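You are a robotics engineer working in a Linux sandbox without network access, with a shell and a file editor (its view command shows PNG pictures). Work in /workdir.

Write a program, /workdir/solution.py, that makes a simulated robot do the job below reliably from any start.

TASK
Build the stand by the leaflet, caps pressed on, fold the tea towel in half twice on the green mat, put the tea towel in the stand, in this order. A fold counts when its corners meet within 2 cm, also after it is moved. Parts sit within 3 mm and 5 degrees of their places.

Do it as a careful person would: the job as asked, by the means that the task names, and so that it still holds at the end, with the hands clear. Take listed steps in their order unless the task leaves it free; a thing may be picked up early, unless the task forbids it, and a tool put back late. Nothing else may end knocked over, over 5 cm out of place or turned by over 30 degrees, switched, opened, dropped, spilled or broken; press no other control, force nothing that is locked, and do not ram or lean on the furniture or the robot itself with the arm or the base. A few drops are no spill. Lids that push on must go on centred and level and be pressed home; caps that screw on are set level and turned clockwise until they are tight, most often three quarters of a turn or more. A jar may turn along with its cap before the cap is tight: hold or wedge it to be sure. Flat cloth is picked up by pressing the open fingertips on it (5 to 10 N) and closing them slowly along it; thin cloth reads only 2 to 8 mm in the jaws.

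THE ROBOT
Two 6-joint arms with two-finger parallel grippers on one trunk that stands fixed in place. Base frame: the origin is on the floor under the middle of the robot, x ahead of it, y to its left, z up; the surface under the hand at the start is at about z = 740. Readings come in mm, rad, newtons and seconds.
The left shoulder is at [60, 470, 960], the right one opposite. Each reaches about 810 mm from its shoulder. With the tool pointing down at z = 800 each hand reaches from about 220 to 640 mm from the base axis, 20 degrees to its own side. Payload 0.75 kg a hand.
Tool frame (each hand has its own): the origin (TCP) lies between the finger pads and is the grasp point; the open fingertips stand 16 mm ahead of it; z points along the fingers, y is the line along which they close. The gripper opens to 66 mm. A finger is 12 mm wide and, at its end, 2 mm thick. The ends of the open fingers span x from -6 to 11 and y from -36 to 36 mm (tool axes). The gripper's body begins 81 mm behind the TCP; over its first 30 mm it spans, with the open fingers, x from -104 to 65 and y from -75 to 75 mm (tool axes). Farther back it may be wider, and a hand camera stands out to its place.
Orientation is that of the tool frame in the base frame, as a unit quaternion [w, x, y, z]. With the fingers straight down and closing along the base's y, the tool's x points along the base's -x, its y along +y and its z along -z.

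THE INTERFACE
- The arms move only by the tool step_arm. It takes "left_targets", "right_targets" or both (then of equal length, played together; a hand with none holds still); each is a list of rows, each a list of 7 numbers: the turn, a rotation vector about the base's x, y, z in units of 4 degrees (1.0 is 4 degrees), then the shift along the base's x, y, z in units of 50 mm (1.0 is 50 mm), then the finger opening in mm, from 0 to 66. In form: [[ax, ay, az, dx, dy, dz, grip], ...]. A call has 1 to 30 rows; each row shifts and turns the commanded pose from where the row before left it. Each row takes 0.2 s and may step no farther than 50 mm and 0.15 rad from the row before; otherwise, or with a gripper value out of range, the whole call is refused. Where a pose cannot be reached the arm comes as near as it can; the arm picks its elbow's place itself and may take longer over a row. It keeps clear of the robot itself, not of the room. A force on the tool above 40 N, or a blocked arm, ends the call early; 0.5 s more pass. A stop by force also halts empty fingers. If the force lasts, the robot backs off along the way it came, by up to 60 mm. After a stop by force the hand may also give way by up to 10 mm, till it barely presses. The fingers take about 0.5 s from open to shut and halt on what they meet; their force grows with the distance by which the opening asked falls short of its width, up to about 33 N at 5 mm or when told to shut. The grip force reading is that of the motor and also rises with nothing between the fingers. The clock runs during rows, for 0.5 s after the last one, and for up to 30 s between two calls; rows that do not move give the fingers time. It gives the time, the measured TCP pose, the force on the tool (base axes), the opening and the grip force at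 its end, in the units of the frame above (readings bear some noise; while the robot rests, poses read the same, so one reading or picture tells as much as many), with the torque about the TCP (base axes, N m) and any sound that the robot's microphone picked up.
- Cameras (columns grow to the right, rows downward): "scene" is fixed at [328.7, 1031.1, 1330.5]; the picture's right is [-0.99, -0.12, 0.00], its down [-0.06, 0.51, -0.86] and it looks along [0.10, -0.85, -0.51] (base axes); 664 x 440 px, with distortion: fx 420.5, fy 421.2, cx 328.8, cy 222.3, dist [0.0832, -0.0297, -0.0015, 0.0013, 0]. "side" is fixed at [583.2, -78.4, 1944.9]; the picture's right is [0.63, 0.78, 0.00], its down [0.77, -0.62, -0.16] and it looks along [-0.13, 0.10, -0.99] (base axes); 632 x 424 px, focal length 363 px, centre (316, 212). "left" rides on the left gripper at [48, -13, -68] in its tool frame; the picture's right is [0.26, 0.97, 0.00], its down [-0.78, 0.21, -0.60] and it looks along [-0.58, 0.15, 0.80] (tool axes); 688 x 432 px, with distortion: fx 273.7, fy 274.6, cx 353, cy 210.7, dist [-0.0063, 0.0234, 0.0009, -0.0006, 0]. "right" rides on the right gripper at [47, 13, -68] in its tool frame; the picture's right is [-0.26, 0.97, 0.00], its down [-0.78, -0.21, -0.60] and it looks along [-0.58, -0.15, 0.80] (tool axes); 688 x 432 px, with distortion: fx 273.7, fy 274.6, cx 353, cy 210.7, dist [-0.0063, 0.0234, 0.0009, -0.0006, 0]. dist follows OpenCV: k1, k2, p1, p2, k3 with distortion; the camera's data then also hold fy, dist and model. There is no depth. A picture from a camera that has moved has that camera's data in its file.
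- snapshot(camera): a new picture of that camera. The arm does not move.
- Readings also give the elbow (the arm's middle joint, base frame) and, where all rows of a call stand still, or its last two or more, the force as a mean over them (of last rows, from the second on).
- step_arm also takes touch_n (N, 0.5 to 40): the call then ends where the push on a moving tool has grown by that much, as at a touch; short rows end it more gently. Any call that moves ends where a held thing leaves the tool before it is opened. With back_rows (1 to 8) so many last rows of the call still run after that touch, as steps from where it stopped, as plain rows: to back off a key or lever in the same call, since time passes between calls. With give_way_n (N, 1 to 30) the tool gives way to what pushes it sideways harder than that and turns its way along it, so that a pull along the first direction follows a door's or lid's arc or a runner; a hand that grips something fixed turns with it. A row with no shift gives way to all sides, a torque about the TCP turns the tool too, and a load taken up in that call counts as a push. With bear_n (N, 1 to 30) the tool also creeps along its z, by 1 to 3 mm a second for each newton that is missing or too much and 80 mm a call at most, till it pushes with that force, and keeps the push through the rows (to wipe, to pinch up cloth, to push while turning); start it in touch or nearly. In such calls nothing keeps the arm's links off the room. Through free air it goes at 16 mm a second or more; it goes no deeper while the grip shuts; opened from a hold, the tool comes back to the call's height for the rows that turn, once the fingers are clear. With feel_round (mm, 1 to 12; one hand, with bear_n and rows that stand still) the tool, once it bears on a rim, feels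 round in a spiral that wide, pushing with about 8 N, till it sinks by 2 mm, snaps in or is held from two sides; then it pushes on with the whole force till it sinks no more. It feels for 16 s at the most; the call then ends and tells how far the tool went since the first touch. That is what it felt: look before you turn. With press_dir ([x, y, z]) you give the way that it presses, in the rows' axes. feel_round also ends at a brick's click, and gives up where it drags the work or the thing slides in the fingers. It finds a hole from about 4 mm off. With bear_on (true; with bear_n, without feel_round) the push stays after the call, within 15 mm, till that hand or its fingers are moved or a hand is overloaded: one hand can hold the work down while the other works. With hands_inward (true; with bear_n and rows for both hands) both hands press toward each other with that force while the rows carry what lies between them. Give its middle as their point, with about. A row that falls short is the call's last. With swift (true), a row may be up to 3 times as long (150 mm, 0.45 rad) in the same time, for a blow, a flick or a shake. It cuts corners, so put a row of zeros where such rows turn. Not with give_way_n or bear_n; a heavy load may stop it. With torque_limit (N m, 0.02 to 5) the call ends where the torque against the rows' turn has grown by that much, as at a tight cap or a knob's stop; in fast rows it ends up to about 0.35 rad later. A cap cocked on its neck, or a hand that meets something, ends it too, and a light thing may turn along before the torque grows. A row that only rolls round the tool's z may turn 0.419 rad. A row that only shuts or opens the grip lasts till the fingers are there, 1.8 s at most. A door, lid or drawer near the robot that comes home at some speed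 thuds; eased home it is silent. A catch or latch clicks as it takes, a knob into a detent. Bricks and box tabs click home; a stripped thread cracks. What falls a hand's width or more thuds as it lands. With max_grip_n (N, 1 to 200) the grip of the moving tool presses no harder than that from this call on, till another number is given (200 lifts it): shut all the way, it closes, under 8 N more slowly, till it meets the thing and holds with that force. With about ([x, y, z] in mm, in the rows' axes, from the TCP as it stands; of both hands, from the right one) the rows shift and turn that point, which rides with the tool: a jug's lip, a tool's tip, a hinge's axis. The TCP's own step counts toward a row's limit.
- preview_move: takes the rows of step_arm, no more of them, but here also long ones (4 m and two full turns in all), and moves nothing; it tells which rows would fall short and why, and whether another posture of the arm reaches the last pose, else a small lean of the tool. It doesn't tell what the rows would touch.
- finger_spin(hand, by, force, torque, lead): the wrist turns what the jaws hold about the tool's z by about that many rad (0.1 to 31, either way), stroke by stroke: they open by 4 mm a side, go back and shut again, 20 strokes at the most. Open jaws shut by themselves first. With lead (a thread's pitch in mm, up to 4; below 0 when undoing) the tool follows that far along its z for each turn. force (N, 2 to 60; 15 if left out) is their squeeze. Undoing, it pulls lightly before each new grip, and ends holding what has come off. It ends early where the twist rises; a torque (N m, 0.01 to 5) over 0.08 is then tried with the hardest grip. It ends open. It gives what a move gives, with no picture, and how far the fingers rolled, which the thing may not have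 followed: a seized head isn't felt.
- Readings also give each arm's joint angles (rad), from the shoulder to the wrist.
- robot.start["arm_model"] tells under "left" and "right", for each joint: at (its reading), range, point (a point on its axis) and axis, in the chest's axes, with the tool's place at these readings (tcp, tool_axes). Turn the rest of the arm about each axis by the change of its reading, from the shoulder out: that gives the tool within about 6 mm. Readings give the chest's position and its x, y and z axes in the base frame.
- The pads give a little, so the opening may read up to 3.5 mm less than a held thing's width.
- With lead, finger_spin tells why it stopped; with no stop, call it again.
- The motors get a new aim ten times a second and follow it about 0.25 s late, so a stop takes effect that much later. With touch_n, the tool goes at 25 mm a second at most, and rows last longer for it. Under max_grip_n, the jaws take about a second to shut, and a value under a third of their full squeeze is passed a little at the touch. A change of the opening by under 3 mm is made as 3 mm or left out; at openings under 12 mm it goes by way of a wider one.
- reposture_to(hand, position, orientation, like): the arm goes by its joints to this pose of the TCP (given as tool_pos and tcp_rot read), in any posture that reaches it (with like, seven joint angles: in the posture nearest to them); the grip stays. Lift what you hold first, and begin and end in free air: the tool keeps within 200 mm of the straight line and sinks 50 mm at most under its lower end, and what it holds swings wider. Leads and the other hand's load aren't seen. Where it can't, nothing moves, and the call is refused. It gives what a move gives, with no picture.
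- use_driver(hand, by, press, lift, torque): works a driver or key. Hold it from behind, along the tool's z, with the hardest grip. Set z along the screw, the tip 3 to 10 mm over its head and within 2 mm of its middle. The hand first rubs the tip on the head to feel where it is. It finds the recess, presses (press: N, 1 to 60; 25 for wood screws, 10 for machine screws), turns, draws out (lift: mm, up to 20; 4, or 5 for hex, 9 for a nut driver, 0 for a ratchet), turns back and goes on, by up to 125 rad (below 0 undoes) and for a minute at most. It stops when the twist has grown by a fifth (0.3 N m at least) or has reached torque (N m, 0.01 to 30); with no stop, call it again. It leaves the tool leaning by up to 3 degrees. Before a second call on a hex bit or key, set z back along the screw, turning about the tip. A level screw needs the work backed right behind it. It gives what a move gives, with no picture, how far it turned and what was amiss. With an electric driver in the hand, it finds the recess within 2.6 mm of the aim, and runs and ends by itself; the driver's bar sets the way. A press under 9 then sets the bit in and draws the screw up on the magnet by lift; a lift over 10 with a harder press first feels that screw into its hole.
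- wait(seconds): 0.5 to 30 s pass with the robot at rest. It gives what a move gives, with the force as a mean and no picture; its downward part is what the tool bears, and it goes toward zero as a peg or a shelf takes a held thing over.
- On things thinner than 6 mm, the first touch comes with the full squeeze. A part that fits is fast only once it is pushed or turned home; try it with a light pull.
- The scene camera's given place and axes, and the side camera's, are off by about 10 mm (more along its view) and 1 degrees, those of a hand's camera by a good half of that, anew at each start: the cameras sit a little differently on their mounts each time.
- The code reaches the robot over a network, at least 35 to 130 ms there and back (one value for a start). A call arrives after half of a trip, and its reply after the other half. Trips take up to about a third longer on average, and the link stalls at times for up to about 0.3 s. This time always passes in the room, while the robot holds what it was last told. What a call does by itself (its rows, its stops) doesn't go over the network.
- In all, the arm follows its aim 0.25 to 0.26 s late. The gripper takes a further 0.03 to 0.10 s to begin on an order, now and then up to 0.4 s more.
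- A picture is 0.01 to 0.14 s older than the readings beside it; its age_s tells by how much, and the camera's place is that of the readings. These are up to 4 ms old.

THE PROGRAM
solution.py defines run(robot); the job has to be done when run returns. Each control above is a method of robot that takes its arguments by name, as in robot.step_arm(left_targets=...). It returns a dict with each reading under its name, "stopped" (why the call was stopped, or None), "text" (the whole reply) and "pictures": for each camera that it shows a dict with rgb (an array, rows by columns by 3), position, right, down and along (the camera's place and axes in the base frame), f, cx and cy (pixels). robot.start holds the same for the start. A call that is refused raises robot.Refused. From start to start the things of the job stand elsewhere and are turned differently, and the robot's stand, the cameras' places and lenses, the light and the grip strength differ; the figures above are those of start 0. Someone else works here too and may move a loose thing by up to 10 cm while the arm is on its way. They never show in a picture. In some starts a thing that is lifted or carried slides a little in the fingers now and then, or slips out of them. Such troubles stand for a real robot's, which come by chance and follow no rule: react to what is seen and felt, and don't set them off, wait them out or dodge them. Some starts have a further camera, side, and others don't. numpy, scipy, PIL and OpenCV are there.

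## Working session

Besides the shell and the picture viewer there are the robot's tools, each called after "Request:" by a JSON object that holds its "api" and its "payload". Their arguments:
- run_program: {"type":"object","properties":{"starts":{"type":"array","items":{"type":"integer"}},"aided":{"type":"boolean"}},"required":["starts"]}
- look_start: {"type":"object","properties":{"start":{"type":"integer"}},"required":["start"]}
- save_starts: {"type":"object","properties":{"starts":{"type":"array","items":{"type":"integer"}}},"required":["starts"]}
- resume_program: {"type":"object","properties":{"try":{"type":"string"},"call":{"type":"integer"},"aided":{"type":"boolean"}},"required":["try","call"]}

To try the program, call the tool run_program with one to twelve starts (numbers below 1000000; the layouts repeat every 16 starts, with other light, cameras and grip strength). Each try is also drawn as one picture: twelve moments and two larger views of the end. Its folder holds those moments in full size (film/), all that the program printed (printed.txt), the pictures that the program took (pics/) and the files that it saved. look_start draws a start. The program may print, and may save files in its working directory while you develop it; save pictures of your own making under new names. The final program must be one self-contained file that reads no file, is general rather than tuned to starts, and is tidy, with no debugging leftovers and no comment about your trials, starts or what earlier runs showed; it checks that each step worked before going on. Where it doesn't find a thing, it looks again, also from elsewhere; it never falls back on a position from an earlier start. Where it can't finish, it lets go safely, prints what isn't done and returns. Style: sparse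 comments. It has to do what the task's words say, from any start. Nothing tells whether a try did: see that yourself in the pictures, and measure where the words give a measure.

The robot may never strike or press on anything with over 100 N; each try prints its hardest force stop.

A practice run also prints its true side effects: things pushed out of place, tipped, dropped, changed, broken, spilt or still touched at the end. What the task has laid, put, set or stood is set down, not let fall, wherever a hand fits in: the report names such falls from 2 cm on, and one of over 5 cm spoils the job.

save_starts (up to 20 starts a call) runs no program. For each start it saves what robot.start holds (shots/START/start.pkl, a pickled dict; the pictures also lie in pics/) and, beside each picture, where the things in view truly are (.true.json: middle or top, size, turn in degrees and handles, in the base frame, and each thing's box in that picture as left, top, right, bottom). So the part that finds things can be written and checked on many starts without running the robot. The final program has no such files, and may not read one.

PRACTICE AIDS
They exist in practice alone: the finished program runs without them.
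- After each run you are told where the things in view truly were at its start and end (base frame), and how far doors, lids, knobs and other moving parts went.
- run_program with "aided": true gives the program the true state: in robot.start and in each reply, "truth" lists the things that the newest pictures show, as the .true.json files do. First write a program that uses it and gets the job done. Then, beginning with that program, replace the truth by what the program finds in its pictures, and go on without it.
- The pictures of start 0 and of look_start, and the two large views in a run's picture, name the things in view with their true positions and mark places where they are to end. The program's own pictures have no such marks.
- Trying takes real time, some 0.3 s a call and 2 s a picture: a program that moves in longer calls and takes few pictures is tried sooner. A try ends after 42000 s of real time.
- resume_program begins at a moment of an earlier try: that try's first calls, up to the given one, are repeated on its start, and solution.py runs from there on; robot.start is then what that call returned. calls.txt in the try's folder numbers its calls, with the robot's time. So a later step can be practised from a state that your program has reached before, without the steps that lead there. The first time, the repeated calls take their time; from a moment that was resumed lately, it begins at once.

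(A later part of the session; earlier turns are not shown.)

Request:
{"api": "run_program", "payload": {"starts": [161,162,163,164,165,166,167,168,169,170,172,173], "aided": true}}

```text
start 161: the program ran to its end; ended at 1691 s after 980 calls; force stops 0; side effects: none; picture: runs/127_start161/film.png
truly, at the start (base frame, mm): stand middle [416.0, -447.0, 779.0], turned -88.0 degrees; long slat middle [296.0, 313.0, 755.0], turned -88.0 degrees; long slat middle [339.0, 314.0, 755.0], turned -88.0 degrees; long slat middle [381.0, 316.0, 755.0], turned -88.0 degrees; long slat middle [424.0, 317.0, 755.0], turned -88.0 degrees; short slat middle [466.0, 358.0, 755.0], turned -88.0 degrees; short slat middle [746.0, 321.0, 745.0], turned 77.0 degrees; short slat middle [554.0, 219.0, 755.0], turned -89.0 degrees; short slat middle [638.0, 433.0, 745.0], turned -80.0 degrees; price board middle [416.0, -447.0, 778.0], turned -88.0 degrees; dowel cap middle [470.0, 206.0, 759.0], turned -132.0 degrees; dowel cap middle [596.0, 245.0, 759.0], turned -10.0 degrees; tea towel middle [420.0, -58.0, 741.0], its own corners [[224.0, 101.0, 741.0], [339.0, -283.0, 741.0], [607.0, -213.0, 741.0], [492.0, 171.0, 740.0]], 100% lying open; green mat top [435.0, -70.0, 740.0], turned -90.0 degrees; stand top [416.0, -447.0, 752.0], turned -88.0 degrees; slat board middle [446.0, 317.0, 745.0], turned -88.0 degrees
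truly, at the end (base frame, mm): stand middle [419.0, -449.0, 779.0], turned -87.0 degrees; long slat middle [425.0, -549.0, 757.0], turned -177.0 degrees; long slat middle [414.0, -349.0, 757.0], turned -177.0 degrees; long slat middle [424.0, -550.0, 779.0], turned -177.0 degrees; long slat middle [413.0, -350.0, 779.0], turned -177.0 degrees; short slat middle [549.0, -443.0, 768.0], turned -87.0 degrees; short slat middle [289.0, -456.0, 790.0], turned 93.0 degrees; short slat middle [289.0, -456.0, 768.0], turned -87.0 degrees; short slat middle [549.0, -442.0, 790.0], turned -87.0 degrees; price board middle [549.0, -442.0, 822.0], turned -87.0 degrees; dowel cap middle [294.0, -556.0, 806.0], turned 129.0 degrees; dowel cap middle [284.0, -356.0, 806.0], turned -74.0 degrees; tea towel middle [421.0, -452.0, 758.0], its own corners [[322.0, -384.0, 753.0], [326.0, -392.0, 760.0], [319.0, -399.0, 756.0], [334.0, -389.0, 755.0]], 27% lying open; green mat top [435.0, -70.0, 740.0], turned -90.0 degrees; stand top [419.0, -449.0, 752.0], turned -87.0 degrees; slat board middle [444.0, 316.0, 744.0], turned -89.0 degrees

start 162: the program ran to its end; ended at 1868 s after 1101 calls; force stops 0; side effects: none; picture: runs/127_start162/film.png
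truly, at the start (base frame, mm): stand middle [503.0, -452.0, 779.0], turned -92.0 degrees; long slat middle [317.0, 219.0, 754.0], turned 80.0 degrees; long slat middle [376.0, 346.0, 754.0], turned -91.0 degrees; long slat middle [419.0, 346.0, 754.0], turned -91.0 degrees; long slat middle [461.0, 345.0, 754.0], turned -91.0 degrees; short slat middle [505.0, 384.0, 754.0], turned -91.0 degrees; short slat middle [548.0, 384.0, 754.0], turned -91.0 degrees; short slat middle [628.0, 419.0, 754.0], turned -96.0 degrees; short slat middle [716.0, 313.0, 745.0], turned 92.0 degrees; price board middle [503.0, -452.0, 778.0], turned -92.0 degrees; dowel cap middle [547.0, 194.0, 758.0], turned 164.0 degrees; dowel cap middle [609.0, 207.0, 758.0], turned 115.0 degrees; tea towel middle [490.0, -91.0, 741.0], its own corners [[287.0, 60.0, 741.0], [418.0, -320.0, 741.0], [683.0, -239.0, 745.0], [553.0, 140.0, 741.0]], 100% lying open; green mat top [485.0, -70.0, 740.0], turned -90.0 degrees; stand top [503.0, -452.0, 752.0], turned -92.0 degrees; slat board middle [483.0, 345.0, 744.0], turned -91.0 degrees
truly, at the end (base frame, mm): stand middle [504.0, -453.0, 779.0], turned -91.0 degrees; long slat middle [506.0, -354.0, 757.0], turned -1.0 degrees; long slat middle [503.0, -553.0, 757.0], turned 179.0 degrees; long slat middle [501.0, -554.0, 779.0], turned 179.0 degrees; long slat middle [507.0, -353.0, 779.0], turned 179.0 degrees; short slat middle [634.0, -456.0, 768.0], turned -91.0 degrees; short slat middle [374.0, -451.0, 768.0], turned -91.0 degrees; short slat middle [634.0, -456.0, 790.0], turned -91.0 degrees; short slat middle [374.0, -451.0, 790.0], turned 89.0 degrees; price board middle [634.0, -455.0, 822.0], turned -91.0 degrees; dowel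 cap middle [372.0, -551.0, 806.0], turned 74.0 degrees; dowel cap middle [376.0, -351.0, 806.0], turned 60.0 degrees; tea towel middle [500.0, -461.0, 760.0], its own corners [[407.0, -381.0, 753.0], [428.0, -389.0, 763.0], [417.0, -388.0, 759.0], [412.0, -392.0, 755.0]], 23% lying open; green mat top [485.0, -70.0, 740.0], turned -90.0 degrees; stand top [504.0, -453.0, 752.0], turned -91.0 degrees; slat board middle [483.0, 345.0, 744.0], turned -91.0 degrees

start 163: the program ran to its end; ended at 1529 s after 922 calls; force stops 0; side effects: none; picture: runs/127_start163/film.png
truly, at the start (base frame, mm): stand middle [405.0, -316.0, 779.0], turned -94.0 degrees; long slat middle [285.0, 445.0, 754.0], turned -90.0 degrees; long slat middle [328.0, 445.0, 754.0], turned -90.0 degrees; long slat middle [370.0, 445.0, 754.0], turned -90.0 degrees; long slat middle [413.0, 445.0, 754.0], turned -90.0 degrees; short slat middle [456.0, 485.0, 754.0], turned -90.0 degrees; short slat middle [499.0, 485.0, 754.0], turned -90.0 degrees; short slat middle [542.0, 485.0, 754.0], turned -90.0 degrees; short slat middle [620.0, 514.0, 751.0], turned -103.0 degrees; price board middle [405.0, -316.0, 778.0], turned -94.0 degrees; dowel cap middle [459.0, 288.0, 758.0], turned 162.0 degrees; dowel cap middle [674.0, 353.0, 749.0], turned -136.0 degrees; tea towel middle [377.0, 69.0, 740.0], its own corners [[295.0, 304.0, 760.0], [210.0, -77.0, 705.0], [453.0, -161.0, 741.0], [559.0, 225.0, 741.0]], 100% lying open; green mat top [435.0, 30.0, 740.0], turned -90.0 degrees; stand top [405.0, -316.0, 752.0], turned -94.0 degrees; slat board middle [435.0, 445.0, 744.0], turned -90.0 degrees
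truly, at the end (base frame, mm): stand middle [407.0, -318.0, 779.0], turned -92.0 degrees; long slat middle [404.0, -418.0, 757.0], turned 178.0 degrees; long slat middle [411.0, -219.0, 757.0], turned 178.0 degrees; long slat middle [402.0, -419.0, 779.0], turned 178.0 degrees; long slat middle [411.0, -218.0, 779.0], turned 178.0 degrees; short slat middle [537.0, -323.0, 768.0], turned -92.0 degrees; short slat middle [277.0, -313.0, 768.0], turned -92.0 degrees; short slat middle [536.0, -323.0, 790.0], turned -92.0 degrees; short slat middle [276.0, -314.0, 790.0], turned 88.0 degrees; price board middle [536.0, -322.0, 822.0], turned -92.0 degrees; dowel cap middle [273.0, -414.0, 806.0], turned 87.0 degrees; dowel cap middle [281.0, -214.0, 806.0], turned 169.0 degrees; tea towel middle [406.0, -324.0, 758.0], its own corners [[318.0, -220.0, 767.0], [319.0, -274.0, 764.0], [312.0, -279.0, 758.0], [306.0, -268.0, 755.0]], 29% lying open; green mat top [435.0, 30.0, 740.0], turned -90.0 degrees; stand top [407.0, -318.0, 752.0], turned -92.0 degrees; slat board middle [435.0, 445.0, 744.0], turned -90.0 degrees

start 164: the program ran to its end; ended at 1628 s after 947 calls; force stops 0; side effects: none; picture: runs/127_start164/film.png
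truly, at the start (base frame, mm): stand middle [430.0, -313.0, 779.0], turned -94.0 degrees; long slat middle [283.0, 462.0, 754.0], turned -87.0 degrees; long slat middle [326.0, 464.0, 754.0], turned -87.0 degrees; long slat middle [368.0, 467.0, 754.0], turned -87.0 degrees; long slat middle [411.0, 469.0, 754.0], turned -87.0 degrees; short slat middle [452.0, 511.0, 754.0], turned -87.0 degrees; short slat middle [494.0, 514.0, 754.0], turned -87.0 degrees; short slat middle [537.0, 516.0, 754.0], turned -87.0 degrees; short slat middle [580.0, 518.0, 754.0], turned -87.0 degrees; price board middle [430.0, -313.0, 778.0], turned -94.0 degrees; dowel cap middle [518.0, 356.0, 758.0], turned 86.0 degrees; dowel cap middle [741.0, 383.0, 749.0], turned -113.0 degrees; tea towel middle [420.0, 69.0, 741.0], its own corners [[259.0, 263.0, 741.0], [296.0, -135.0, 741.0], [572.0, -121.0, 741.0], [535.0, 279.0, 741.0]], 100% lying open; green mat top [435.0, 30.0, 740.0], turned -90.0 degrees; stand top [430.0, -313.0, 752.0], turned -94.0 degrees; slat board middle [433.0, 470.0, 744.0], turned -87.0 degrees
truly, at the end (base frame, mm): stand middle [434.0, -316.0, 779.0], turned -90.0 degrees; long slat middle [433.0, -416.0, 757.0], turned 180.0 degrees; long slat middle [435.0, -216.0, 757.0], turned 180.0 degrees; long slat middle [432.0, -417.0, 779.0], turned 180.0 degrees; long slat middle [435.0, -216.0, 779.0], turned 180.0 degrees; short slat middle [564.0, -318.0, 768.0], turned -90.0 degrees; short slat middle [304.0, -315.0, 768.0], turned -90.0 degrees; short slat middle [564.0, -317.0, 790.0], turned -90.0 degrees; short slat middle [304.0, -315.0, 790.0], turned -90.0 degrees; price board middle [564.0, -316.0, 822.0], turned -90.0 degrees; dowel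 cap middle [303.0, -416.0, 806.0], turned -1.0 degrees; dowel cap middle [304.0, -216.0, 806.0], turned -172.0 degrees; tea towel middle [433.0, -327.0, 761.0], its own corners [[350.0, -249.0, 753.0], [345.0, -256.0, 763.0], [340.0, -250.0, 756.0], [354.0, -266.0, 755.0]], 24% lying open; green mat top [435.0, 30.0, 740.0], turned -90.0 degrees; stand top [434.0, -316.0, 752.0], turned -90.0 degrees; slat board middle [433.0, 470.0, 744.0], turned -87.0 degrees

start 165: the program ran to its end; ended at 1505 s after 847 calls; force stops 0; side effects: none; picture: runs/127_start165/film.png
truly, at the start (base frame, mm): stand middle [500.0, -488.0, 779.0], turned -97.0 degrees; long slat middle [338.0, 315.0, 754.0], turned -89.0 degrees; long slat middle [380.0, 316.0, 754.0], turned -89.0 degrees; long slat middle [423.0, 316.0, 754.0], turned -89.0 degrees; long slat middle [466.0, 317.0, 754.0], turned -89.0 degrees; short slat middle [508.0, 357.0, 754.0], turned -89.0 degrees; short slat middle [551.0, 358.0, 754.0], turned -89.0 degrees; short slat middle [594.0, 358.0, 754.0], turned -89.0 degrees; short slat middle [723.0, 323.0, 751.0], turned 159.0 degrees; price board middle [500.0, -488.0, 778.0], turned -97.0 degrees; dowel cap middle [534.0, 193.0, 758.0], turned -89.0 degrees; dowel cap middle [708.0, 175.0, 749.0], turned 138.0 degrees; tea towel middle [446.0, -78.0, 741.0], its own corners [[371.0, 161.0, 753.0], [257.0, -220.0, 727.0], [516.0, -311.0, 741.0], [633.0, 72.0, 741.0]], 100% lying open; green mat top [485.0, -120.0, 740.0], turned -90.0 degrees; stand top [500.0, -488.0, 752.0], turned -97.0 degrees; slat board middle [488.0, 317.0, 744.0], turned -89.0 degrees
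truly, at the end (base frame, mm): stand middle [496.0, -489.0, 779.0], turned -97.0 degrees; long slat middle [485.0, -588.0, 757.0], turned 173.0 degrees; long slat middle [508.0, -390.0, 757.0], turned 173.0 degrees; long slat middle [508.0, -390.0, 779.0], turned 173.0 degrees; long slat middle [485.0, -588.0, 779.0], turned 173.0 degrees; short slat middle [626.0, -505.0, 768.0], turned -97.0 degrees; short slat middle [367.0, -473.0, 768.0], turned -97.0 degrees; short slat middle [626.0, -505.0, 790.0], turned -97.0 degrees; short slat middle [367.0, -474.0, 790.0], turned 83.0 degrees; price board middle [454.0, -651.0, 747.0], turned 177.0 degrees; dowel cap middle [534.0, 193.0, 758.0], turned -89.0 degrees; dowel cap middle [708.0, 175.0, 749.0], turned 138.0 degrees; tea towel middle [497.0, -100.0, 741.0], its own corners [[357.0, 110.0, 741.0], [356.0, -290.0, 741.0], [630.0, -303.0, 741.0], [631.0, 93.0, 741.0]], 100% lying open; green mat top [485.0, -120.0, 740.0], turned -90.0 degrees; stand top [496.0, -489.0, 752.0], turned -97.0 degrees; slat board middle [488.0, 317.0, 744.0], turned -89.0 degrees
Stopped at part 9 of the stand: a price board is not where it was. Not done: part 9 of the stand, cap 1, cap 2, the first fold, the second fold, smoothing the hem, matching the corners, putting the towel in the stand, laying it flat there.

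start 166: the program ran to its end; ended at 2203 s after 1297 calls; force stops 1, the hardest at 54 N; side effects: none; picture: runs/127_start166/film.png
truly, at the start (base frame, mm): stand middle [431.0, -323.0, 779.0], turned -76.0 degrees; long slat middle [296.0, 457.0, 754.0], turned -89.0 degrees; long slat middle [339.0, 457.0, 754.0], turned -89.0 degrees; long slat middle [382.0, 378.0, 754.0], turned 90.0 degrees; long slat middle [424.0, 459.0, 754.0], turned -89.0 degrees; short slat middle [466.0, 499.0, 754.0], turned -89.0 degrees; short slat middle [512.0, 545.0, 754.0], turned 90.0 degrees; short slat middle [552.0, 500.0, 754.0], turned -89.0 degrees; short slat middle [673.0, 525.0, 745.0], turned 80.0 degrees; price board middle [431.0, -323.0, 778.0], turned -76.0 degrees; dowel cap middle [503.0, 283.0, 751.0], turned 13.0 degrees; dowel cap middle [605.0, 349.0, 758.0], turned -93.0 degrees; tea towel middle [361.0, 25.0, 740.0], its own corners [[247.0, 251.0, 741.0], [213.0, -147.0, 708.0], [467.0, -194.0, 741.0], [520.0, 204.0, 741.0]], 100% lying open; green mat top [435.0, 30.0, 740.0], turned -90.0 degrees; stand top [431.0, -323.0, 752.0], turned -76.0 degrees; slat board middle [446.0, 459.0, 744.0], turned -89.0 degrees
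truly, at the end (base frame, mm): stand middle [434.0, -323.0, 779.0], turned -75.0 degrees; long slat middle [408.0, -226.0, 779.0], turned -165.0 degrees; long slat middle [461.0, -420.0, 757.0], turned -164.0 degrees; long slat middle [408.0, -226.0, 757.0], turned 15.0 degrees; long slat middle [461.0, -420.0, 779.0], turned -165.0 degrees; short slat middle [560.0, -290.0, 768.0], turned -75.0 degrees; short slat middle [309.0, -357.0, 768.0], turned 105.0 degrees; short slat middle [560.0, -289.0, 790.0], turned -75.0 degrees; short slat middle [309.0, -357.0, 790.0], turned -75.0 degrees; price board middle [559.0, -288.0, 822.0], turned -75.0 degrees; dowel cap middle [335.0, -454.0, 806.0], turned 8.0 degrees; dowel cap middle [282.0, -261.0, 806.0], turned -147.0 degrees; tea towel middle [440.0, -328.0, 758.0], its own corners [[330.0, -295.0, 753.0], [327.0, -294.0, 762.0], [322.0, -297.0, 757.0], [349.0, -293.0, 755.0]], 26% lying open; green mat top [435.0, 30.0, 740.0], turned -90.0 degrees; stand top [434.0, -323.0, 752.0], turned -75.0 degrees; slat board middle [446.0, 459.0, 744.0], turned -89.0 degrees

start 167: the program ran to its end; ended at 1740 s after 994 calls; force stops 0; side effects: none; picture: runs/127_start167/film.png
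truly, at the start (base frame, mm): stand middle [449.0, -460.0, 779.0], turned -70.0 degrees; long slat middle [282.0, 308.0, 754.0], turned -89.0 degrees; long slat middle [325.0, 309.0, 754.0], turned -89.0 degrees; long slat middle [368.0, 309.0, 754.0], turned -89.0 degrees; long slat middle [411.0, 310.0, 754.0], turned -89.0 degrees; short slat middle [453.0, 350.0, 754.0], turned -89.0 degrees; short slat middle [496.0, 351.0, 754.0], turned -89.0 degrees; short slat middle [539.0, 352.0, 754.0], turned -89.0 degrees; short slat middle [745.0, 324.0, 745.0], turned -96.0 degrees; price board middle [449.0, -460.0, 778.0], turned -70.0 degrees; dowel cap middle [508.0, 181.0, 758.0], turned -2.0 degrees; dowel cap middle [688.0, 157.0, 749.0], turned 123.0 degrees; tea towel middle [411.0, -118.0, 741.0], its own corners [[320.0, 118.0, 741.0], [229.0, -273.0, 741.0], [496.0, -346.0, 741.0], [588.0, 44.0, 741.0]], 100% lying open; green mat top [435.0, -120.0, 740.0], turned -90.0 degrees; stand top [449.0, -460.0, 752.0], turned -70.0 degrees; slat board middle [432.0, 310.0, 744.0], turned -89.0 degrees
truly, at the end (base frame, mm): stand middle [446.0, -460.0, 779.0], turned -69.0 degrees; long slat middle [483.0, -553.0, 757.0], turned -159.0 degrees; long slat middle [410.0, -367.0, 757.0], turned -159.0 degrees; long slat middle [483.0, -554.0, 779.0], turned -159.0 degrees; long slat middle [410.0, -367.0, 779.0], turned -159.0 degrees; short slat middle [566.0, -412.0, 768.0], turned 111.0 degrees; short slat middle [325.0, -507.0, 768.0], turned 112.0 degrees; short slat middle [567.0, -412.0, 790.0], turned 111.0 degrees; short slat middle [325.0, -508.0, 790.0], turned 111.0 degrees; price board middle [567.0, -413.0, 822.0], turned -69.0 degrees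; dowel cap middle [357.0, -600.0, 813.0], turned -111.0 degrees; dowel cap middle [275.0, -38.0, 749.0], turned 75.0 degrees; tea towel middle [443.0, -77.0, 741.0], its own corners [[299.0, 128.0, 741.0], [308.0, -271.0, 741.0], [580.0, -277.0, 741.0], [573.0, 118.0, 741.0]], 100% lying open; green mat top [435.0, -120.0, 740.0], turned -90.0 degrees; stand top [446.0, -460.0, 752.0], turned -69.0 degrees; slat board middle [432.0, 310.0, 744.0], turned -89.0 degrees
Stopped at cap 1: a cap or its dowel is not where it was. Not done: cap 1, cap 2, the first fold, the second fold, smoothing the hem, matching the corners, putting the towel in the stand, laying it flat there.

start 168: the program ran to its end; ended at 2151 s after 1248 calls; force stops 0; side effects: none; picture: runs/127_start168/film.png
truly, at the start (base frame, mm): stand middle [429.0, -386.0, 779.0], turned -69.0 degrees; long slat middle [285.0, 395.0, 754.0], turned -90.0 degrees; long slat middle [328.0, 395.0, 754.0], turned -90.0 degrees; long slat middle [731.0, 381.0, 745.0], turned 57.0 degrees; long slat middle [413.0, 395.0, 754.0], turned -90.0 degrees; short slat middle [456.0, 435.0, 754.0], turned -90.0 degrees; short slat middle [500.0, 463.0, 754.0], turned -95.0 degrees; short slat middle [542.0, 435.0, 754.0], turned -90.0 degrees; short slat middle [584.0, 435.0, 754.0], turned -90.0 degrees; price board middle [429.0, -386.0, 778.0], turned -69.0 degrees; dowel cap middle [480.0, 270.0, 758.0], turned -90.0 degrees; dowel cap middle [523.0, 274.0, 758.0], turned 10.0 degrees; tea towel middle [408.0, -51.0, 741.0], its own corners [[208.0, 103.0, 737.0], [332.0, -278.0, 741.0], [599.0, -202.0, 741.0], [474.0, 179.0, 741.0]], 100% lying open; green mat top [435.0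, -20.0, 740.0], turned -90.0 degrees; stand top [429.0, -386.0, 752.0], turned -69.0 degrees; slat board middle [435.0, 395.0, 744.0], turned -90.0 degrees
truly, at the end (base frame, mm): stand middle [427.0, -385.0, 779.0], turned -68.0 degrees; long slat middle [465.0, -477.0, 757.0], turned -158.0 degrees; long slat middle [391.0, -291.0, 779.0], turned -158.0 degrees; long slat middle [464.0, -479.0, 779.0], turned -158.0 degrees; long slat middle [391.0, -292.0, 757.0], turned -158.0 degrees; short slat middle [549.0, -337.0, 768.0], turned -68.0 degrees; short slat middle [307.0, -433.0, 768.0], turned -68.0 degrees; short slat middle [547.0, -337.0, 790.0], turned -68.0 degrees; short slat middle [306.0, -433.0, 790.0], turned -69.0 degrees; price board middle [548.0, -337.0, 822.0], turned -68.0 degrees; dowel cap middle [344.0, -526.0, 806.0], turned 167.0 degrees; dowel cap middle [270.0, -340.0, 806.0], turned -50.0 degrees; tea towel middle [431.0, -390.0, 759.0], its own corners [[313.0, -364.0, 753.0], [324.0, -364.0, 763.0], [317.0, -368.0, 757.0], [324.0, -373.0, 755.0]], 25% lying open; green mat top [435.0, -20.0, 740.0], turned -90.0 degrees; stand top [427.0, -385.0, 752.0], turned -68.0 degrees; slat board middle [435.0, 395.0, 744.0], turned -90.0 degrees

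start 169: the program ran to its end; ended at 1854 s after 1071 calls; force stops 0; side effects: none; picture: runs/127_start169/film.png
truly, at the start (base frame, mm): stand middle [501.0, -383.0, 779.0], turned -77.0 degrees; long slat middle [338.0, 394.0, 754.0], turned -93.0 degrees; long slat middle [381.0, 392.0, 754.0], turned -93.0 degrees; long slat middle [423.0, 390.0, 754.0], turned -93.0 degrees; long slat middle [466.0, 388.0, 754.0], turned -93.0 degrees; short slat middle [511.0, 426.0, 754.0], turned -93.0 degrees; short slat middle [754.0, 363.0, 745.0], turned 103.0 degrees; short slat middle [596.0, 421.0, 754.0], turned -93.0 degrees; short slat middle [639.0, 419.0, 754.0], turned -93.0 degrees; price board middle [501.0, -383.0, 778.0], turned -77.0 degrees; dowel cap middle [548.0, 357.0, 758.0], turned 177.0 degrees; dowel cap middle [642.0, 241.0, 758.0], turned -170.0 degrees; tea towel middle [525.0, -4.0, 741.0], its own corners [[364.0, 190.0, 741.0], [401.0, -208.0, 741.0], [677.0, -194.0, 741.0], [640.0, 206.0, 741.0]], 100% lying open; green mat top [485.0, -20.0, 740.0], turned -90.0 degrees; stand top [501.0, -383.0, 752.0], turned -77.0 degrees; slat board middle [488.0, 387.0, 744.0], turned -93.0 degrees
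truly, at the end (base frame, mm): stand middle [502.0, -383.0, 779.0], turned -76.0 degrees; long slat middle [527.0, -481.0, 757.0], turned -166.0 degrees; long slat middle [479.0, -286.0, 757.0], turned -166.0 degrees; long slat middle [526.0, -482.0, 779.0], turned -166.0 degrees; long slat middle [479.0, -286.0, 779.0], turned -166.0 degrees; short slat middle [629.0, -353.0, 768.0], turned -76.0 degrees; short slat middle [376.0, -415.0, 790.0], turned 104.0 degrees; short slat middle [376.0, -414.0, 768.0], turned -76.0 degrees; short slat middle [628.0, -353.0, 790.0], turned -76.0 degrees; price board middle [628.0, -352.0, 822.0], turned -76.0 degrees; dowel cap middle [352.0, -317.0, 806.0], turned 116.0 degrees; dowel cap middle [400.0, -512.0, 806.0], turned 97.0 degrees; tea towel middle [505.0, -385.0, 758.0], its own corners [[397.0, -339.0, 753.0], [396.0, -346.0, 761.0], [396.0, -347.0, 760.0], [412.0, -342.0, 755.0]], 26% lying open; green mat top [485.0, -20.0, 740.0], turned -90.0 degrees; stand top [502.0, -383.0, 752.0], turned -76.0 degrees; slat board middle [488.0, 387.0, 744.0], turned -93.0 degrees

start 170: the program ran to its end; ended at 1822 s after 1040 calls; force stops 0; side effects: none; picture: runs/127_start170/film.png
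truly, at the start (base frame, mm): stand middle [441.0, -409.0, 779.0], turned -89.0 degrees; long slat middle [285.0, 395.0, 754.0], turned -90.0 degrees; long slat middle [328.0, 395.0, 754.0], turned -90.0 degrees; long slat middle [370.0, 395.0, 754.0], turned -90.0 degrees; long slat middle [413.0, 395.0, 754.0], turned -90.0 degrees; short slat middle [456.0, 435.0, 754.0], turned -90.0 degrees; short slat middle [499.0, 435.0, 754.0], turned -90.0 degrees; short slat middle [630.0, 238.0, 753.0], turned -7.0 degrees; short slat middle [728.0, 476.0, 745.0], turned -80.0 degrees; price board middle [441.0, -409.0, 778.0], turned -89.0 degrees; dowel cap middle [480.0, 270.0, 758.0], turned -90.0 degrees; dowel cap middle [655.0, 334.0, 749.0], turned 128.0 degrees; tea towel middle [415.0, -22.0, 741.0], its own corners [[251.0, 170.0, 741.0], [294.0, -228.0, 741.0], [570.0, -210.0, 741.0], [527.0, 190.0, 741.0]], 100% lying open; green mat top [435.0, -20.0, 740.0], turned -90.0 degrees; stand top [441.0, -409.0, 752.0], turned -89.0 degrees
truly, at the end (base frame, mm): stand middle [437.0, -409.0, 779.0], turned -88.0 degrees; long slat middle [440.0, -509.0, 757.0], turned -178.0 degrees; long slat middle [434.0, -309.0, 757.0], turned -178.0 degrees; long slat middle [441.0, -510.0, 779.0], turned -178.0 degrees; long slat middle [434.0, -309.0, 779.0], turned -178.0 degrees; short slat middle [567.0, -405.0, 768.0], turned -88.0 degrees; short slat middle [307.0, -414.0, 768.0], turned -88.0 degrees; short slat middle [307.0, -413.0, 790.0], turned -88.0 degrees; short slat middle [567.0, -406.0, 790.0], turned -88.0 degrees; price board middle [567.0, -405.0, 822.0], turned -88.0 degrees; dowel cap middle [310.0, -514.0, 806.0], turned 170.0 degrees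; dowel cap middle [303.0, -314.0, 806.0], turned 47.0 degrees; tea towel middle [313.0, -107.0, 745.0], its own corners [[229.0, 72.0, 672.0], [254.0, -250.0, 741.0], [447.0, -288.0, 741.0], [385.0, 17.0, 741.0]], 46% lying open; green mat top [435.0, -20.0, 740.0], turned -90.0 degrees; stand top [437.0, -409.0, 752.0], turned -88.0 degrees; slat board middle [435.0, 395.0, 744.0], turned -90.0 degrees
Stopped at the first fold: the towel does not lie open. Not done: the first fold, the second fold, smoothing the hem, matching the corners, putting the towel in the stand, laying it flat there.

start 172: the program ran to its end; ended at 2324 s after 1383 calls; force stops 0; side effects: none; picture: runs/127_start172/film.png
truly, at the start (base frame, mm): stand middle [481.0, -457.0, 779.0], turned -79.0 degrees; long slat middle [315.0, 302.0, 745.0], turned 96.0 degrees; long slat middle [391.0, 348.0, 754.0], turned -82.0 degrees; long slat middle [434.0, 354.0, 754.0], turned -82.0 degrees; long slat middle [476.0, 360.0, 754.0], turned -82.0 degrees; short slat middle [513.0, 406.0, 754.0], turned -82.0 degrees; short slat middle [555.0, 412.0, 754.0], turned -82.0 degrees; short slat middle [597.0, 418.0, 754.0], turned -82.0 degrees; short slat middle [680.0, 393.0, 751.0], turned -69.0 degrees; price board middle [481.0, -457.0, 778.0], turned -79.0 degrees; dowel cap middle [575.0, 238.0, 758.0], turned -51.0 degrees; dowel cap middle [651.0, 239.0, 758.0], turned 46.0 degrees; tea towel middle [481.0, -37.0, 741.0], its own corners [[408.0, 201.0, 757.0], [288.0, -178.0, 741.0], [550.0, -270.0, 741.0], [668.0, 111.0, 741.0]], 100% lying open; green mat top [485.0, -70.0, 740.0], turned -90.0 degrees; stand top [481.0, -457.0, 752.0], turned -79.0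 degrees; slat board middle [497.0, 363.0, 744.0], turned -82.0 degrees
truly, at the end (base frame, mm): stand middle [478.0, -458.0, 779.0], turned -77.0 degrees; long slat middle [501.0, -555.0, 757.0], turned 13.0 degrees; long slat middle [455.0, -360.0, 757.0], turned -166.0 degrees; long slat middle [501.0, -556.0, 779.0], turned -167.0 degrees; long slat middle [456.0, -360.0, 779.0], turned -167.0 degrees; short slat middle [604.0, -428.0, 768.0], turned -77.0 degrees; short slat middle [351.0, -487.0, 768.0], turned -77.0 degrees; short slat middle [604.0, -428.0, 790.0], turned -77.0 degrees; short slat middle [351.0, -487.0, 790.0], turned 103.0 degrees; price board middle [604.0, -427.0, 822.0], turned -77.0 degrees; dowel cap middle [374.0, -585.0, 806.0], turned -156.0 degrees; dowel cap middle [329.0, -390.0, 806.0], turned -30.0 degrees; tea towel middle [483.0, -462.0, 758.0], its own corners [[377.0, -410.0, 753.0], [389.0, -419.0, 768.0], [368.0, -419.0, 760.0], [387.0, -423.0, 755.0]], 27% lying open; green mat top [485.0, -70.0, 740.0], turned -90.0 degrees; stand top [478.0, -458.0, 752.0], turned -77.0 degrees; slat board middle [497.0, 363.0, 744.0], turned -82.0 degrees

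start 173: the program ran to its end; ended at 1716 s after 1034 calls; force stops 0; side effects: none; picture: runs/127_start173/film.png
truly, at the start (base frame, mm): stand middle [410.0, -343.0, 779.0], turned -89.0 degrees; long slat middle [281.0, 477.0, 754.0], turned -93.0 degrees; long slat middle [324.0, 475.0, 754.0], turned -93.0 degrees; long slat middle [367.0, 472.0, 754.0], turned -93.0 degrees; long slat middle [409.0, 470.0, 754.0], turned -93.0 degrees; short slat middle [746.0, 437.0, 745.0], turned 68.0 degrees; short slat middle [497.0, 506.0, 754.0], turned -93.0 degrees; short slat middle [539.0, 504.0, 754.0], turned -93.0 degrees; short slat middle [582.0, 502.0, 754.0], turned -93.0 degrees; price board middle [410.0, -343.0, 778.0], turned -89.0 degrees; dowel cap middle [452.0, 323.0, 758.0], turned -36.0 degrees; dowel cap middle [568.0, 324.0, 758.0], turned 119.0 degrees; tea towel middle [412.0, -16.0, 741.0], its own corners [[233.0, 162.0, 741.0], [308.0, -231.0, 742.0], [582.0, -190.0, 741.0], [507.0, 205.0, 741.0]], 100% lying open; green mat top [435.0, 30.0, 740.0], turned -90.0 degrees; slat board middle [431.0, 469.0, 744.0], turned -93.0 degrees
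truly, at the end (base frame, mm): stand middle [408.0, -343.0, 779.0], turned -90.0 degrees; long slat middle [408.0, -443.0, 757.0], turned -180.0 degrees; long slat middle [408.0, -243.0, 757.0], turned -180.0 degrees; long slat middle [407.0, -444.0, 779.0], turned -180.0 degrees; long slat middle [408.0, -243.0, 779.0], turned -180.0 degrees; short slat middle [277.0, -343.0, 790.0], turned -90.0 degrees; short slat middle [538.0, -343.0, 768.0], turned -90.0 degrees; short slat middle [278.0, -343.0, 768.0], turned -90.0 degrees; short slat middle [538.0, -343.0, 790.0], turned -90.0 degrees; price board middle [538.0, -342.0, 822.0], turned -90.0 degrees; dowel cap middle [278.0, -443.0, 806.0], turned -127.0 degrees; dowel cap middle [278.0, -243.0, 806.0], turned 68.0 degrees; tea towel middle [409.0, -351.0, 757.0], its own corners [[309.0, -262.0, 753.0], [327.0, -299.0, 759.0], [325.0, -294.0, 758.0], [313.0, -273.0, 755.0]], 29% lying open; green mat top [435.0, 30.0, 740.0], turned -90.0 degrees; stand top [408.0, -343.0, 752.0], turned -90.0 degrees; slat board middle [431.0, 469.0, 744.0], turned -93.0 degrees
```

```bash
cd /workdir/dev && python3 t60.py laid1,jog2,done 127; python3 t60.py jogged,steered,stowed,tidy 127; ./lg.sh "TROUBLE" 127 | cut -c1-170
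```

```text
127_start161  op 2.9   | laid1 L [ 0 -5] R [-5 -1] | jog2 L [-1 -6] R [6 8] | done x  -2  -7   3 y  -8   0 -20 z   2  10   9 w  22
127_start162  op 4.1   | laid1 L [-6  5] R [ 5 12] | jog2 L [-6  1] R [15  0] | done x  -6   0  -1 y   0  -5  -7 z   2   6   8 w  11
127_start163  op 4.4   | laid1 L [2 2] R [0 9] | jog2 L [ 1 -4] R [6 2] | done x   0   5  18 y   2  -4 -15 z   2   5   6 w  25
127_start164  op 3.2   | laid1 L [-10  -4] R [0 0] | jog2 L [-10  -5] R [7 1] | done x -13  -3 -11 y  -2  12   5 z   2   3  10 w  17
127_start165  op -    
127_start166  op 3.1   | laid1 L [-7 -6] R [-1 -1] | jog2 L [-5 -7] R [2 2] | done x  -4  -1   4 y  -7  17  -4 z   2   6  10 w  25
127_start167  op -    
127_start168  op 3.5   | laid1 L [-9 -3] R [-1  2] | jog2 L [-9 -3] R [3 4] | done x  -9  -4  -1 y  -3  -1 -11 z   2   4   9 w  14
127_start169  op 3.0   | laid1 L [-6 -4] R [1 1] | jog2 L [-3 -4] R [5 1] | done x  -5  -4  -1 y  -5   8  -7 z   2   1   7 w  16
127_start170  op -    
127_start172  op 4.2   | laid1 L [-6  1] R [14  9] | jog2 L [-6 -1] R [-1 -9] | done x  -6  -2  -8 y   0  17  -5 z   2   7  15 w  24
127_start173  op 3.9   | laid1 L [ 6 -2] R [-1  5] | jog2 L [ 2 -7] R [12  3] | done x   4   6   9 y  -9  -6 -15 z   2   4   4 w  18
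127_start161  op 2.9   | jogged x  -1 -10  -1 y  -3   9   3 z   2   5  11 w  15 | steered x   3 -13   0 y  -6  -4  -1 z   2   4  10 w  16 | stowed x  12  -4   4 y  -6 -14  -5 z   2   3   7 w  18 | tidy x  12  -3   4 y  -5 -15  -8 z   2   3   7 w  18
127_start162  op 4.1   | jogged x  -6   0  -1 y   0  -5  -7 z   2   6   8 w  11 | steered x  -4   3   5 y  -5  -4  -7 z   2   6   8 w  12 | stowed x   3   8  19 y  -9  -6  -9 z  -3  -2  -1 w  21 | tidy x   5  10  21 y -11  -7  -8 z   2   6  10 w  25
127_start163  op 4.4   | jogged x  -1   4  13 y   3  -1  -3 z   2   4   9 w  17 | steered x  -5   1   9 y  -2  -4  -6 z   1   4   6 w  15 | stowed x -20 -17  -8 y -11 -22 -18 z -40 -39 -33 w  48 | tidy x -12  -6   1 y -48 -59 -54 z -12  -9  -3 w  60
127_start164  op 3.2   | jogged x -12  -2 -10 y  -3  12   8 z   2   3   9 w  18 | steered x  -8 -10 -14 y -10   7   0 z   2   3   9 w  17 | stowed x   2 -10  -7 y -17   1  -7 z   2   3   9 w  22 | tidy x   4 -10  -5 y -17  -1  -7 z   2   3  10 w  21
127_start165  op -    
127_start166  op 3.1   | jogged x  -4  -4  -1 y  -8  16  13 z   2   6  12 w  24 | steered x   4 -16  -8 y  -8   7   6 z   2   5  12 w  25 | stowed x  19  -8  -2 y  -3   0   2 z   2   4  10 w  27 | tidy x  19  -8  -3 y   2  -2   1 z   2   4   9 w  27
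127_start167  op -    
127_start168  op 3.5   | jogged x -10  -3  -3 y  -3  -1  -7 z   2   4  10 w  13 | steered x  -2  -1   5 y -10  -3  -7 z   2   4  11 w  14 | stowed x   7   2   9 y -10  -3  -1 z  -2   1   4 w  12 | tidy x  11   4  11 y  -9  -4   0 z   2   4  10 w  15
127_start169  op 3.0   | jogged x  -5  -7  -1 y  -5   8   4 z   2  10  10 w  15 | steered x   1 -11  -4 y  -8  -2  -3 z   2   8  10 w  15 | stowed x  14  -3  -2 y  -5  -8  -7 z   2   7   8 w  18 | tidy x  15  -1  -1 y  -3  -8  -7 z   2   7   8 w  18
127_start170  op -    
127_start172  op 4.2   | jogged x  -7  -4  -6 y  -1  15  -6 z   2   7  16 w  23 | steered x  -4 -12   1 y  -6   8  -9 z   2   6  17 w  24 | stowed x   8 -10  12 y -14  -7 -11 z   2   7  15 w  24 | tidy x  10  -9  12 y -13  -9  -9 z   2   7  15 w  22
127_start173  op 3.9   | jogged x   3   5   7 y  -7  -2  -2 z   2   4   6 w   9 | steered x   8   8   9 y  -4   0  -1 z   2   4   5 w  10 | stowed x   2   8   9 y  -2 -14 -19 z  -5 -22 -21 w  30 | tidy x   4  16  18 y -11 -32 -37 z   2   5   6 w  42
== 127_start161
   STOP stopped in row 3 (right hand): it sank and bears again, or is held from two sides; the commanded pose is now the measured one []
   STOP stopped in row 9 (left hand): the held thing left the tool; the commanded pose is now the measured one []
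== 127_start162
   STOP stopped in row 3 (right hand): it sank and bears again, or is held from two sides; the commanded pose is now the measured one []
   STOP stopped in row 3 (right hand): it sank and bears again, or is held from two sides; the commanded pose is now the measured one []
== 127_start163
   STOP stopped in row 3 (right hand): it sank and bears again, or is held from two sides; the commanded pose is now the measured one []
   STOP stopped in row 3 (right hand): it sank and bears again, or is held from two sides; the commanded pose is now the measured one []
   STOP stopped in row 13 (right hand): the held thing left the tool; the commanded pose is now the measured one []
   STOP stopped in row 9 (left hand): the held thing left the tool; the commanded pose is now the measured one []
== 127_start164
   STOP stopped in row 9 (left hand): the held thing left the tool; the commanded pose is now the measured one []
== 127_start165
   STOP stopped in row 5 (right hand): the held thing left the tool; the commanded pose is now the measured one []
TROUBLE 301 a move was stopped: stopped in row 5 (right hand): the held thing left the tool; the commanded pose is now the measured one | add mount check_stand look trave
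   STOP stopped in row 7 (left hand): the held thing left the tool; the commanded pose is now the measured one []
TROUBLE 374 a move was stopped: stopped in row 7 (left hand): the held thing left the tool; the commanded pose is now the measured one | add pass_slat lay_on_swap put tra
   STOP stopped in row 9 (right hand): the held thing left the tool; the commanded pose is now the measured one []
TROUBLE 815 a move was stopped: stopped in row 9 (right hand): the held thing left the tool; the commanded pose is now the measured one | add mount check_stand look trave
TROUBLE 827 a price board is not where it was | add take_to_mount measure
TROUBLE 835 a price board is not where it was | add take_to_mount measure
TROUBLE 844 a price board is not where it was | add take_to_mount measure
== 127_start166
   STOP stopped in row 9 (left hand): the held thing left the tool; the commanded pose is now the measured one []
TROUBLE 153 a move was stopped: stopped in row 9 (left hand): the held thing left the tool; the commanded pose is now the measured one | add pass_slat lay_on_swap put tra
   STOP stopped in row 4 (right hand): the held thing left the tool; the commanded pose is now the measured one []
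TROUBLE 326 a move was stopped: stopped in row 4 (right hand): the held thing left the tool; the commanded pose is now the measured one | add mount check_stand look trave
   STOP stopped in row 5 (right hand): the held thing left the tool; the commanded pose is now the measured one []
TROUBLE 441 a move was stopped: stopped in row 5 (right hand): the held thing left the tool; the commanded pose is now the measured one | add mount check_stand look trave
   STOP stopped in row 1 (left hand): the force on the tool passed its limit at 54 N (the readings are from after the stop); the commanded pose is now the measured one []
TROUBLE 522 the left hand missed a short slat | add pass_slat take
   STOP stopped in row 3 (right hand): it sank and bears again, or is held from two sides; the commanded pose is now the measured one []
   STOP stopped in row 3 (right hand): it sank and bears again, or is held from two sides; the commanded pose is now the measured one []
   STOP stopped in row 9 (left hand): the held thing left the tool; the commanded pose is now the measured one []
== 127_start167
   STOP stopped in row 3 (right hand): it sank and bears again, or is held from two sides; the commanded pose is now the measured one []
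TROUBLE 739 a cap did not stay on its dowel | add_cap
TROUBLE 825 a cap or its dowel is not where it was | add_cap set_cap over_dowel
TROUBLE 905 a cap or its dowel is not where it was | add_cap set_cap over_dowel
TROUBLE 984 a cap or its dowel is not where it was | add_cap set_cap over_dowel
== 127_start168
TROUBLE 679 the left hand missed a long slat | add pass_slat take
   STOP stopped in row 3 (right hand): it sank and bears again, or is held from two sides; the commanded pose is now the measured one []
   STOP stopped in row 3 (right hand): it sank and bears again, or is held from two sides; the commanded pose is now the measured one []
   STOP stopped in row 4 (right hand): the held thing left the tool; the commanded pose is now the measured one []
== 127_start169
   STOP stopped in row 3 (right hand): it sank and bears again, or is held from two sides; the commanded pose is now the measured one []
   STOP stopped in row 9 (left hand): the held thing left the tool; the commanded pose is now the measured one []
   STOP stopped in row 9 (left hand): the held thing left the tool; the commanded pose is now the measured one []
== 127_start170
TROUBLE 420 the left hand missed a long slat | add pass_slat take
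   STOP stopped in row 3 (right hand): it sank and bears again, or is held from two sides; the commanded pose is now the measured one []
   STOP stopped in row 3 (right hand): it sank and bears again, or is held from two sides; the commanded pose is now the measured one []
TROUBLE 981 the towel does not lie open | fold_lengthwise square_towel
TROUBLE 999 the towel does not lie open | fold_lengthwise square_towel
TROUBLE 1019 the towel does not lie open | fold_lengthwise square_towel
TROUBLE 1037 the towel does not lie open | fold_lengthwise square_towel
== 127_start172
   STOP stopped in row 5 (right hand): the held thing left the tool; the commanded pose is now the measured one []
TROUBLE 767 a move was stopped: stopped in row 5 (right hand): the held thing left the tool; the commanded pose is now the measured one | add mount check_stand look trave
   STOP stopped in row 3 (right hand): it sank and bears again, or is held from two sides; the commanded pose is now the measured one []
   STOP stopped in row 3 (right hand): it sank and bears again, or is held from two sides; the commanded pose is now the measured one []
   STOP stopped in row 9 (left hand): the held thing left the tool; the commanded pose is now the measured one []
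== 127_start173
   STOP stopped in row 5 (left hand): the held thing left the tool; the commanded pose is now the measured one []
TROUBLE 570 a move was stopped: stopped in row 5 (left hand): the held thing left the tool; the commanded pose is now the measured one | add pass_slat lay_on_swap put tra
   STOP stopped in row 3 (right hand): it sank and bears again, or is held from two sides; the commanded pose is now the measured one []
   STOP stopped in row 9 (left hand): the held thing left the tool; the commanded pose is now the measured one []
   STOP stopped in row 24 (right hand): the held thing left the tool; the commanded pose is now the measured one []
```

```bash
cd /workdir
cd dev; python3 t60.py laid1,jog2,done 119 122 | grep laid1; python3 t60.py jogged,stowed 119 122 | grep jogged; grep -E "TOWEL|PEEK|CHECKPOINT|TROUBLE" ../runs/127_start170/log.txt | cut -c1-150 | head -30
```

```text
119_start16   op 3.2   | laid1 L [-4 -8] R [-3 -2] | jog2 L [ -3 -10] R [2 5] | done x  -2  -3   2 y -12  -2 -20 z   2   4   7 w  21
119_start20   op 3.7   | laid1 L [-9 -6] R [3 1] | jog2 L [-8 -6] R [ 7 -1] | done x -10  -4 -14 y  -5  -3  -7 z   2   7   8 w  18
119_start23   op 3.2   | laid1 L [-2 -6] R [1 0] | jog2 L [ 2 -9] R [ 6 -1] | done x   0  -2   2 y  -9  -5 -21 z   2   5   9 w  23
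119_start24   op 3.4   | laid1 L [-6 -5] R [-1  2] | jog2 L [-7 -7] R [3 0] | done x  -6   0   2 y  -7  -3 -17 z   2   4  10 w  20
119_start25   op 2.9   | laid1 L [-3 -5] R [3 2] | jog2 L [-2 -6] R [ 7 -2] | done x  -3  -4  -7 y  -6   2 -15 z   2   6  15 w  22
119_start26   op 3.1   | laid1 L [-6 -4] R [1 2] | jog2 L [-4 -7] R [4 2] | done x  -4  -7  -1 y  -9  -5 -22 z   2   5   7 w  23
119_start29   op 4.8   | laid1 L [-6 -4] R [2 3] | jog2 L [-7 -5] R [3 0] | done x  -7  -4   1 y  -4   6  -6 z   2   3   4 w  13
119_start31   op 3.5   | laid1 L [-6 -4] R [3 3] | jog2 L [-5 -8] R [5 1] | done x  -5  -1  -4 y  -7  -6 -18 z   2   3   9 w  21
122_start144  op 2.9   | laid1 L [-3 -4] R [2 2] | jog2 L [-1 -2] R [ 5 -1] | done x  -2  -1  -8 y  -3   8  -8 z   2   5  10 w  18
122_start150  op 3.0   | laid1 L [-7 -3] R [3 2] | jog2 L [-6 -2] R [ 3 -4] | done x  -6  -2 -12 y  -3  14 -22 z   2   6  20 w  40
122_start158  op 3.1   | laid1 L [7 0] R [-2  1] | jog2 L [ 5 -8] R [16  2] | done x   3  28  29 y  -5  -6 -14 z   2   3   2 w  32
119_start16   op 3.2   | jogged x  -5  -5   0 y  -5   7   1 z   2   0   8 w  12
119_start20   op 3.7   | jogged x -10  -4 -14 y  -5  -3  -7 z   2   7   8 w  18
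119_start23   op 3.2   | jogged x   1  -2   2 y  -5  -2  -6 z   2   4  11 w  13
119_start24   op 3.4   | jogged x  -7   0   1 y  -6  -1  -8 z   2   3   8 w  11
119_start25   op 2.9   | jogged x  -2  -6 -10 y  -5   4  -5 z   2   7  15 w  19
119_start26   op 3.1   | jogged x  -4  -7  -3 y  -5  -1  -7 z   2   4   8 w  11
119_start29   op 4.8   | jogged x  -7  -3   2 y  -4   6  -3 z   2   3   4 w  11
119_start31   op 3.5   | jogged x  -5   1  -4 y  -4  -3  -7 z   2   4  11 w  14
122_start144  op 2.9   | jogged x  -1  -1  -7 y  -3   8  -5 z   2   8  12 w  15 | stowed x  12   0   8 y  -9  -3  -4 z  -5   2   2 w  16
122_start150  op 3.0   | jogged x  -7  -5  -9 y   0  18   4 z   2   1  19 w  23 | stowed x  12 -10   5 y  -6  -2   1 z   2   1  19 w  24
122_start158  op 3.1   | jogged x   3  28  29 y  -5  -4  -7 z   2   0   2 w  30
CHECKPOINT calibrating the hands 40 t 69.8
PEEK 61 towel [[251,170,741],[294,-228,741],[570,-210,741],[527,190,741]] gaps [276,20,0] [276,18,0]
PEEK 85 parked [[251,170,741],[294,-228,741],[570,-210,741],[527,190,741]] gaps [276,20,0] [276,18,0]
CHECKPOINT clearing the base 88 t 147.6
TOWEL [420. -21. 741.] 4.0 0.88 home [458.  -1. 741.]
PEEK 103 towel [[251,170,741],[294,-228,741],[570,-210,741],[527,190,741]] gaps [276,20,0] [276,18,0]
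TOWEL [447.  -3. 741.] 2.0 0.89 home [458.  -1. 741.]
PEEK 127 towel [[293,192,741],[314,-204,741],[588,-196,741],[568,201,741]] gaps [275,9,0] [274,8,0]
TOWEL [450.  -3. 741.] 0.0 0.88 home [458.  -1. 741.]
PEEK 151 towel [[300,198,741],[313,-202,741],[588,-197,741],[573,198,741]] gaps [273,0,0] [275,5,0]
CHECKPOINT making room 153 t 259.8
CHECKPOINT part 1 of the stand 205 t 361.5
CHECKPOINT part 2 of the stand 321 t 582.9
CHECKPOINT part 3 of the stand 367 t 668.3
CHECKPOINT part 4 of the stand 410 t 747.7
TROUBLE 420 the left hand missed a long slat | add pass_slat take
PEEK 421 trouble [[300,198,741],[313,-202,741],[588,-197,741],[573,198,741]] gaps [273,0,0] [275,5,0]
CHECKPOINT part 5 of the stand 536 t 974.0
CHECKPOINT part 6 of the stand 590 t 1073.3
CHECKPOINT part 7 of the stand 717 t 1289.9
CHECKPOINT part 8 of the stand 794 t 1431.7
CHECKPOINT part 9 of the stand 855 t 1545.0
CHECKPOINT cap 1 911 t 1635.3
CHECKPOINT cap 2 964 t 1720.5
TOWEL [ 459. -117.  741.] 86.0 0.32 home [394.  -1. 741.]
PEEK 981 towel [[229,72,672],[254,-250,741],[447,-288,741],[385,17,741]] gaps [156,-55,69] [193,-38,0]
TROUBLE 981 the towel does not lie open | fold_lengthwise square_towel
PEEK 982 trouble [[229,72,672],[254,-250,741],[447,-288,741],[385,17,741]] gaps [156,-55,69] [193,-38,0]
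TOWEL [ 459. -114.  741.] 86.0 0.32 home [394.  -1. 741.]
PEEK 999 towel [[229,72,672],[254,-250,741],[447,-288,741],[385,17,741]] gaps [156,-55,69] [193,-38,0]
```

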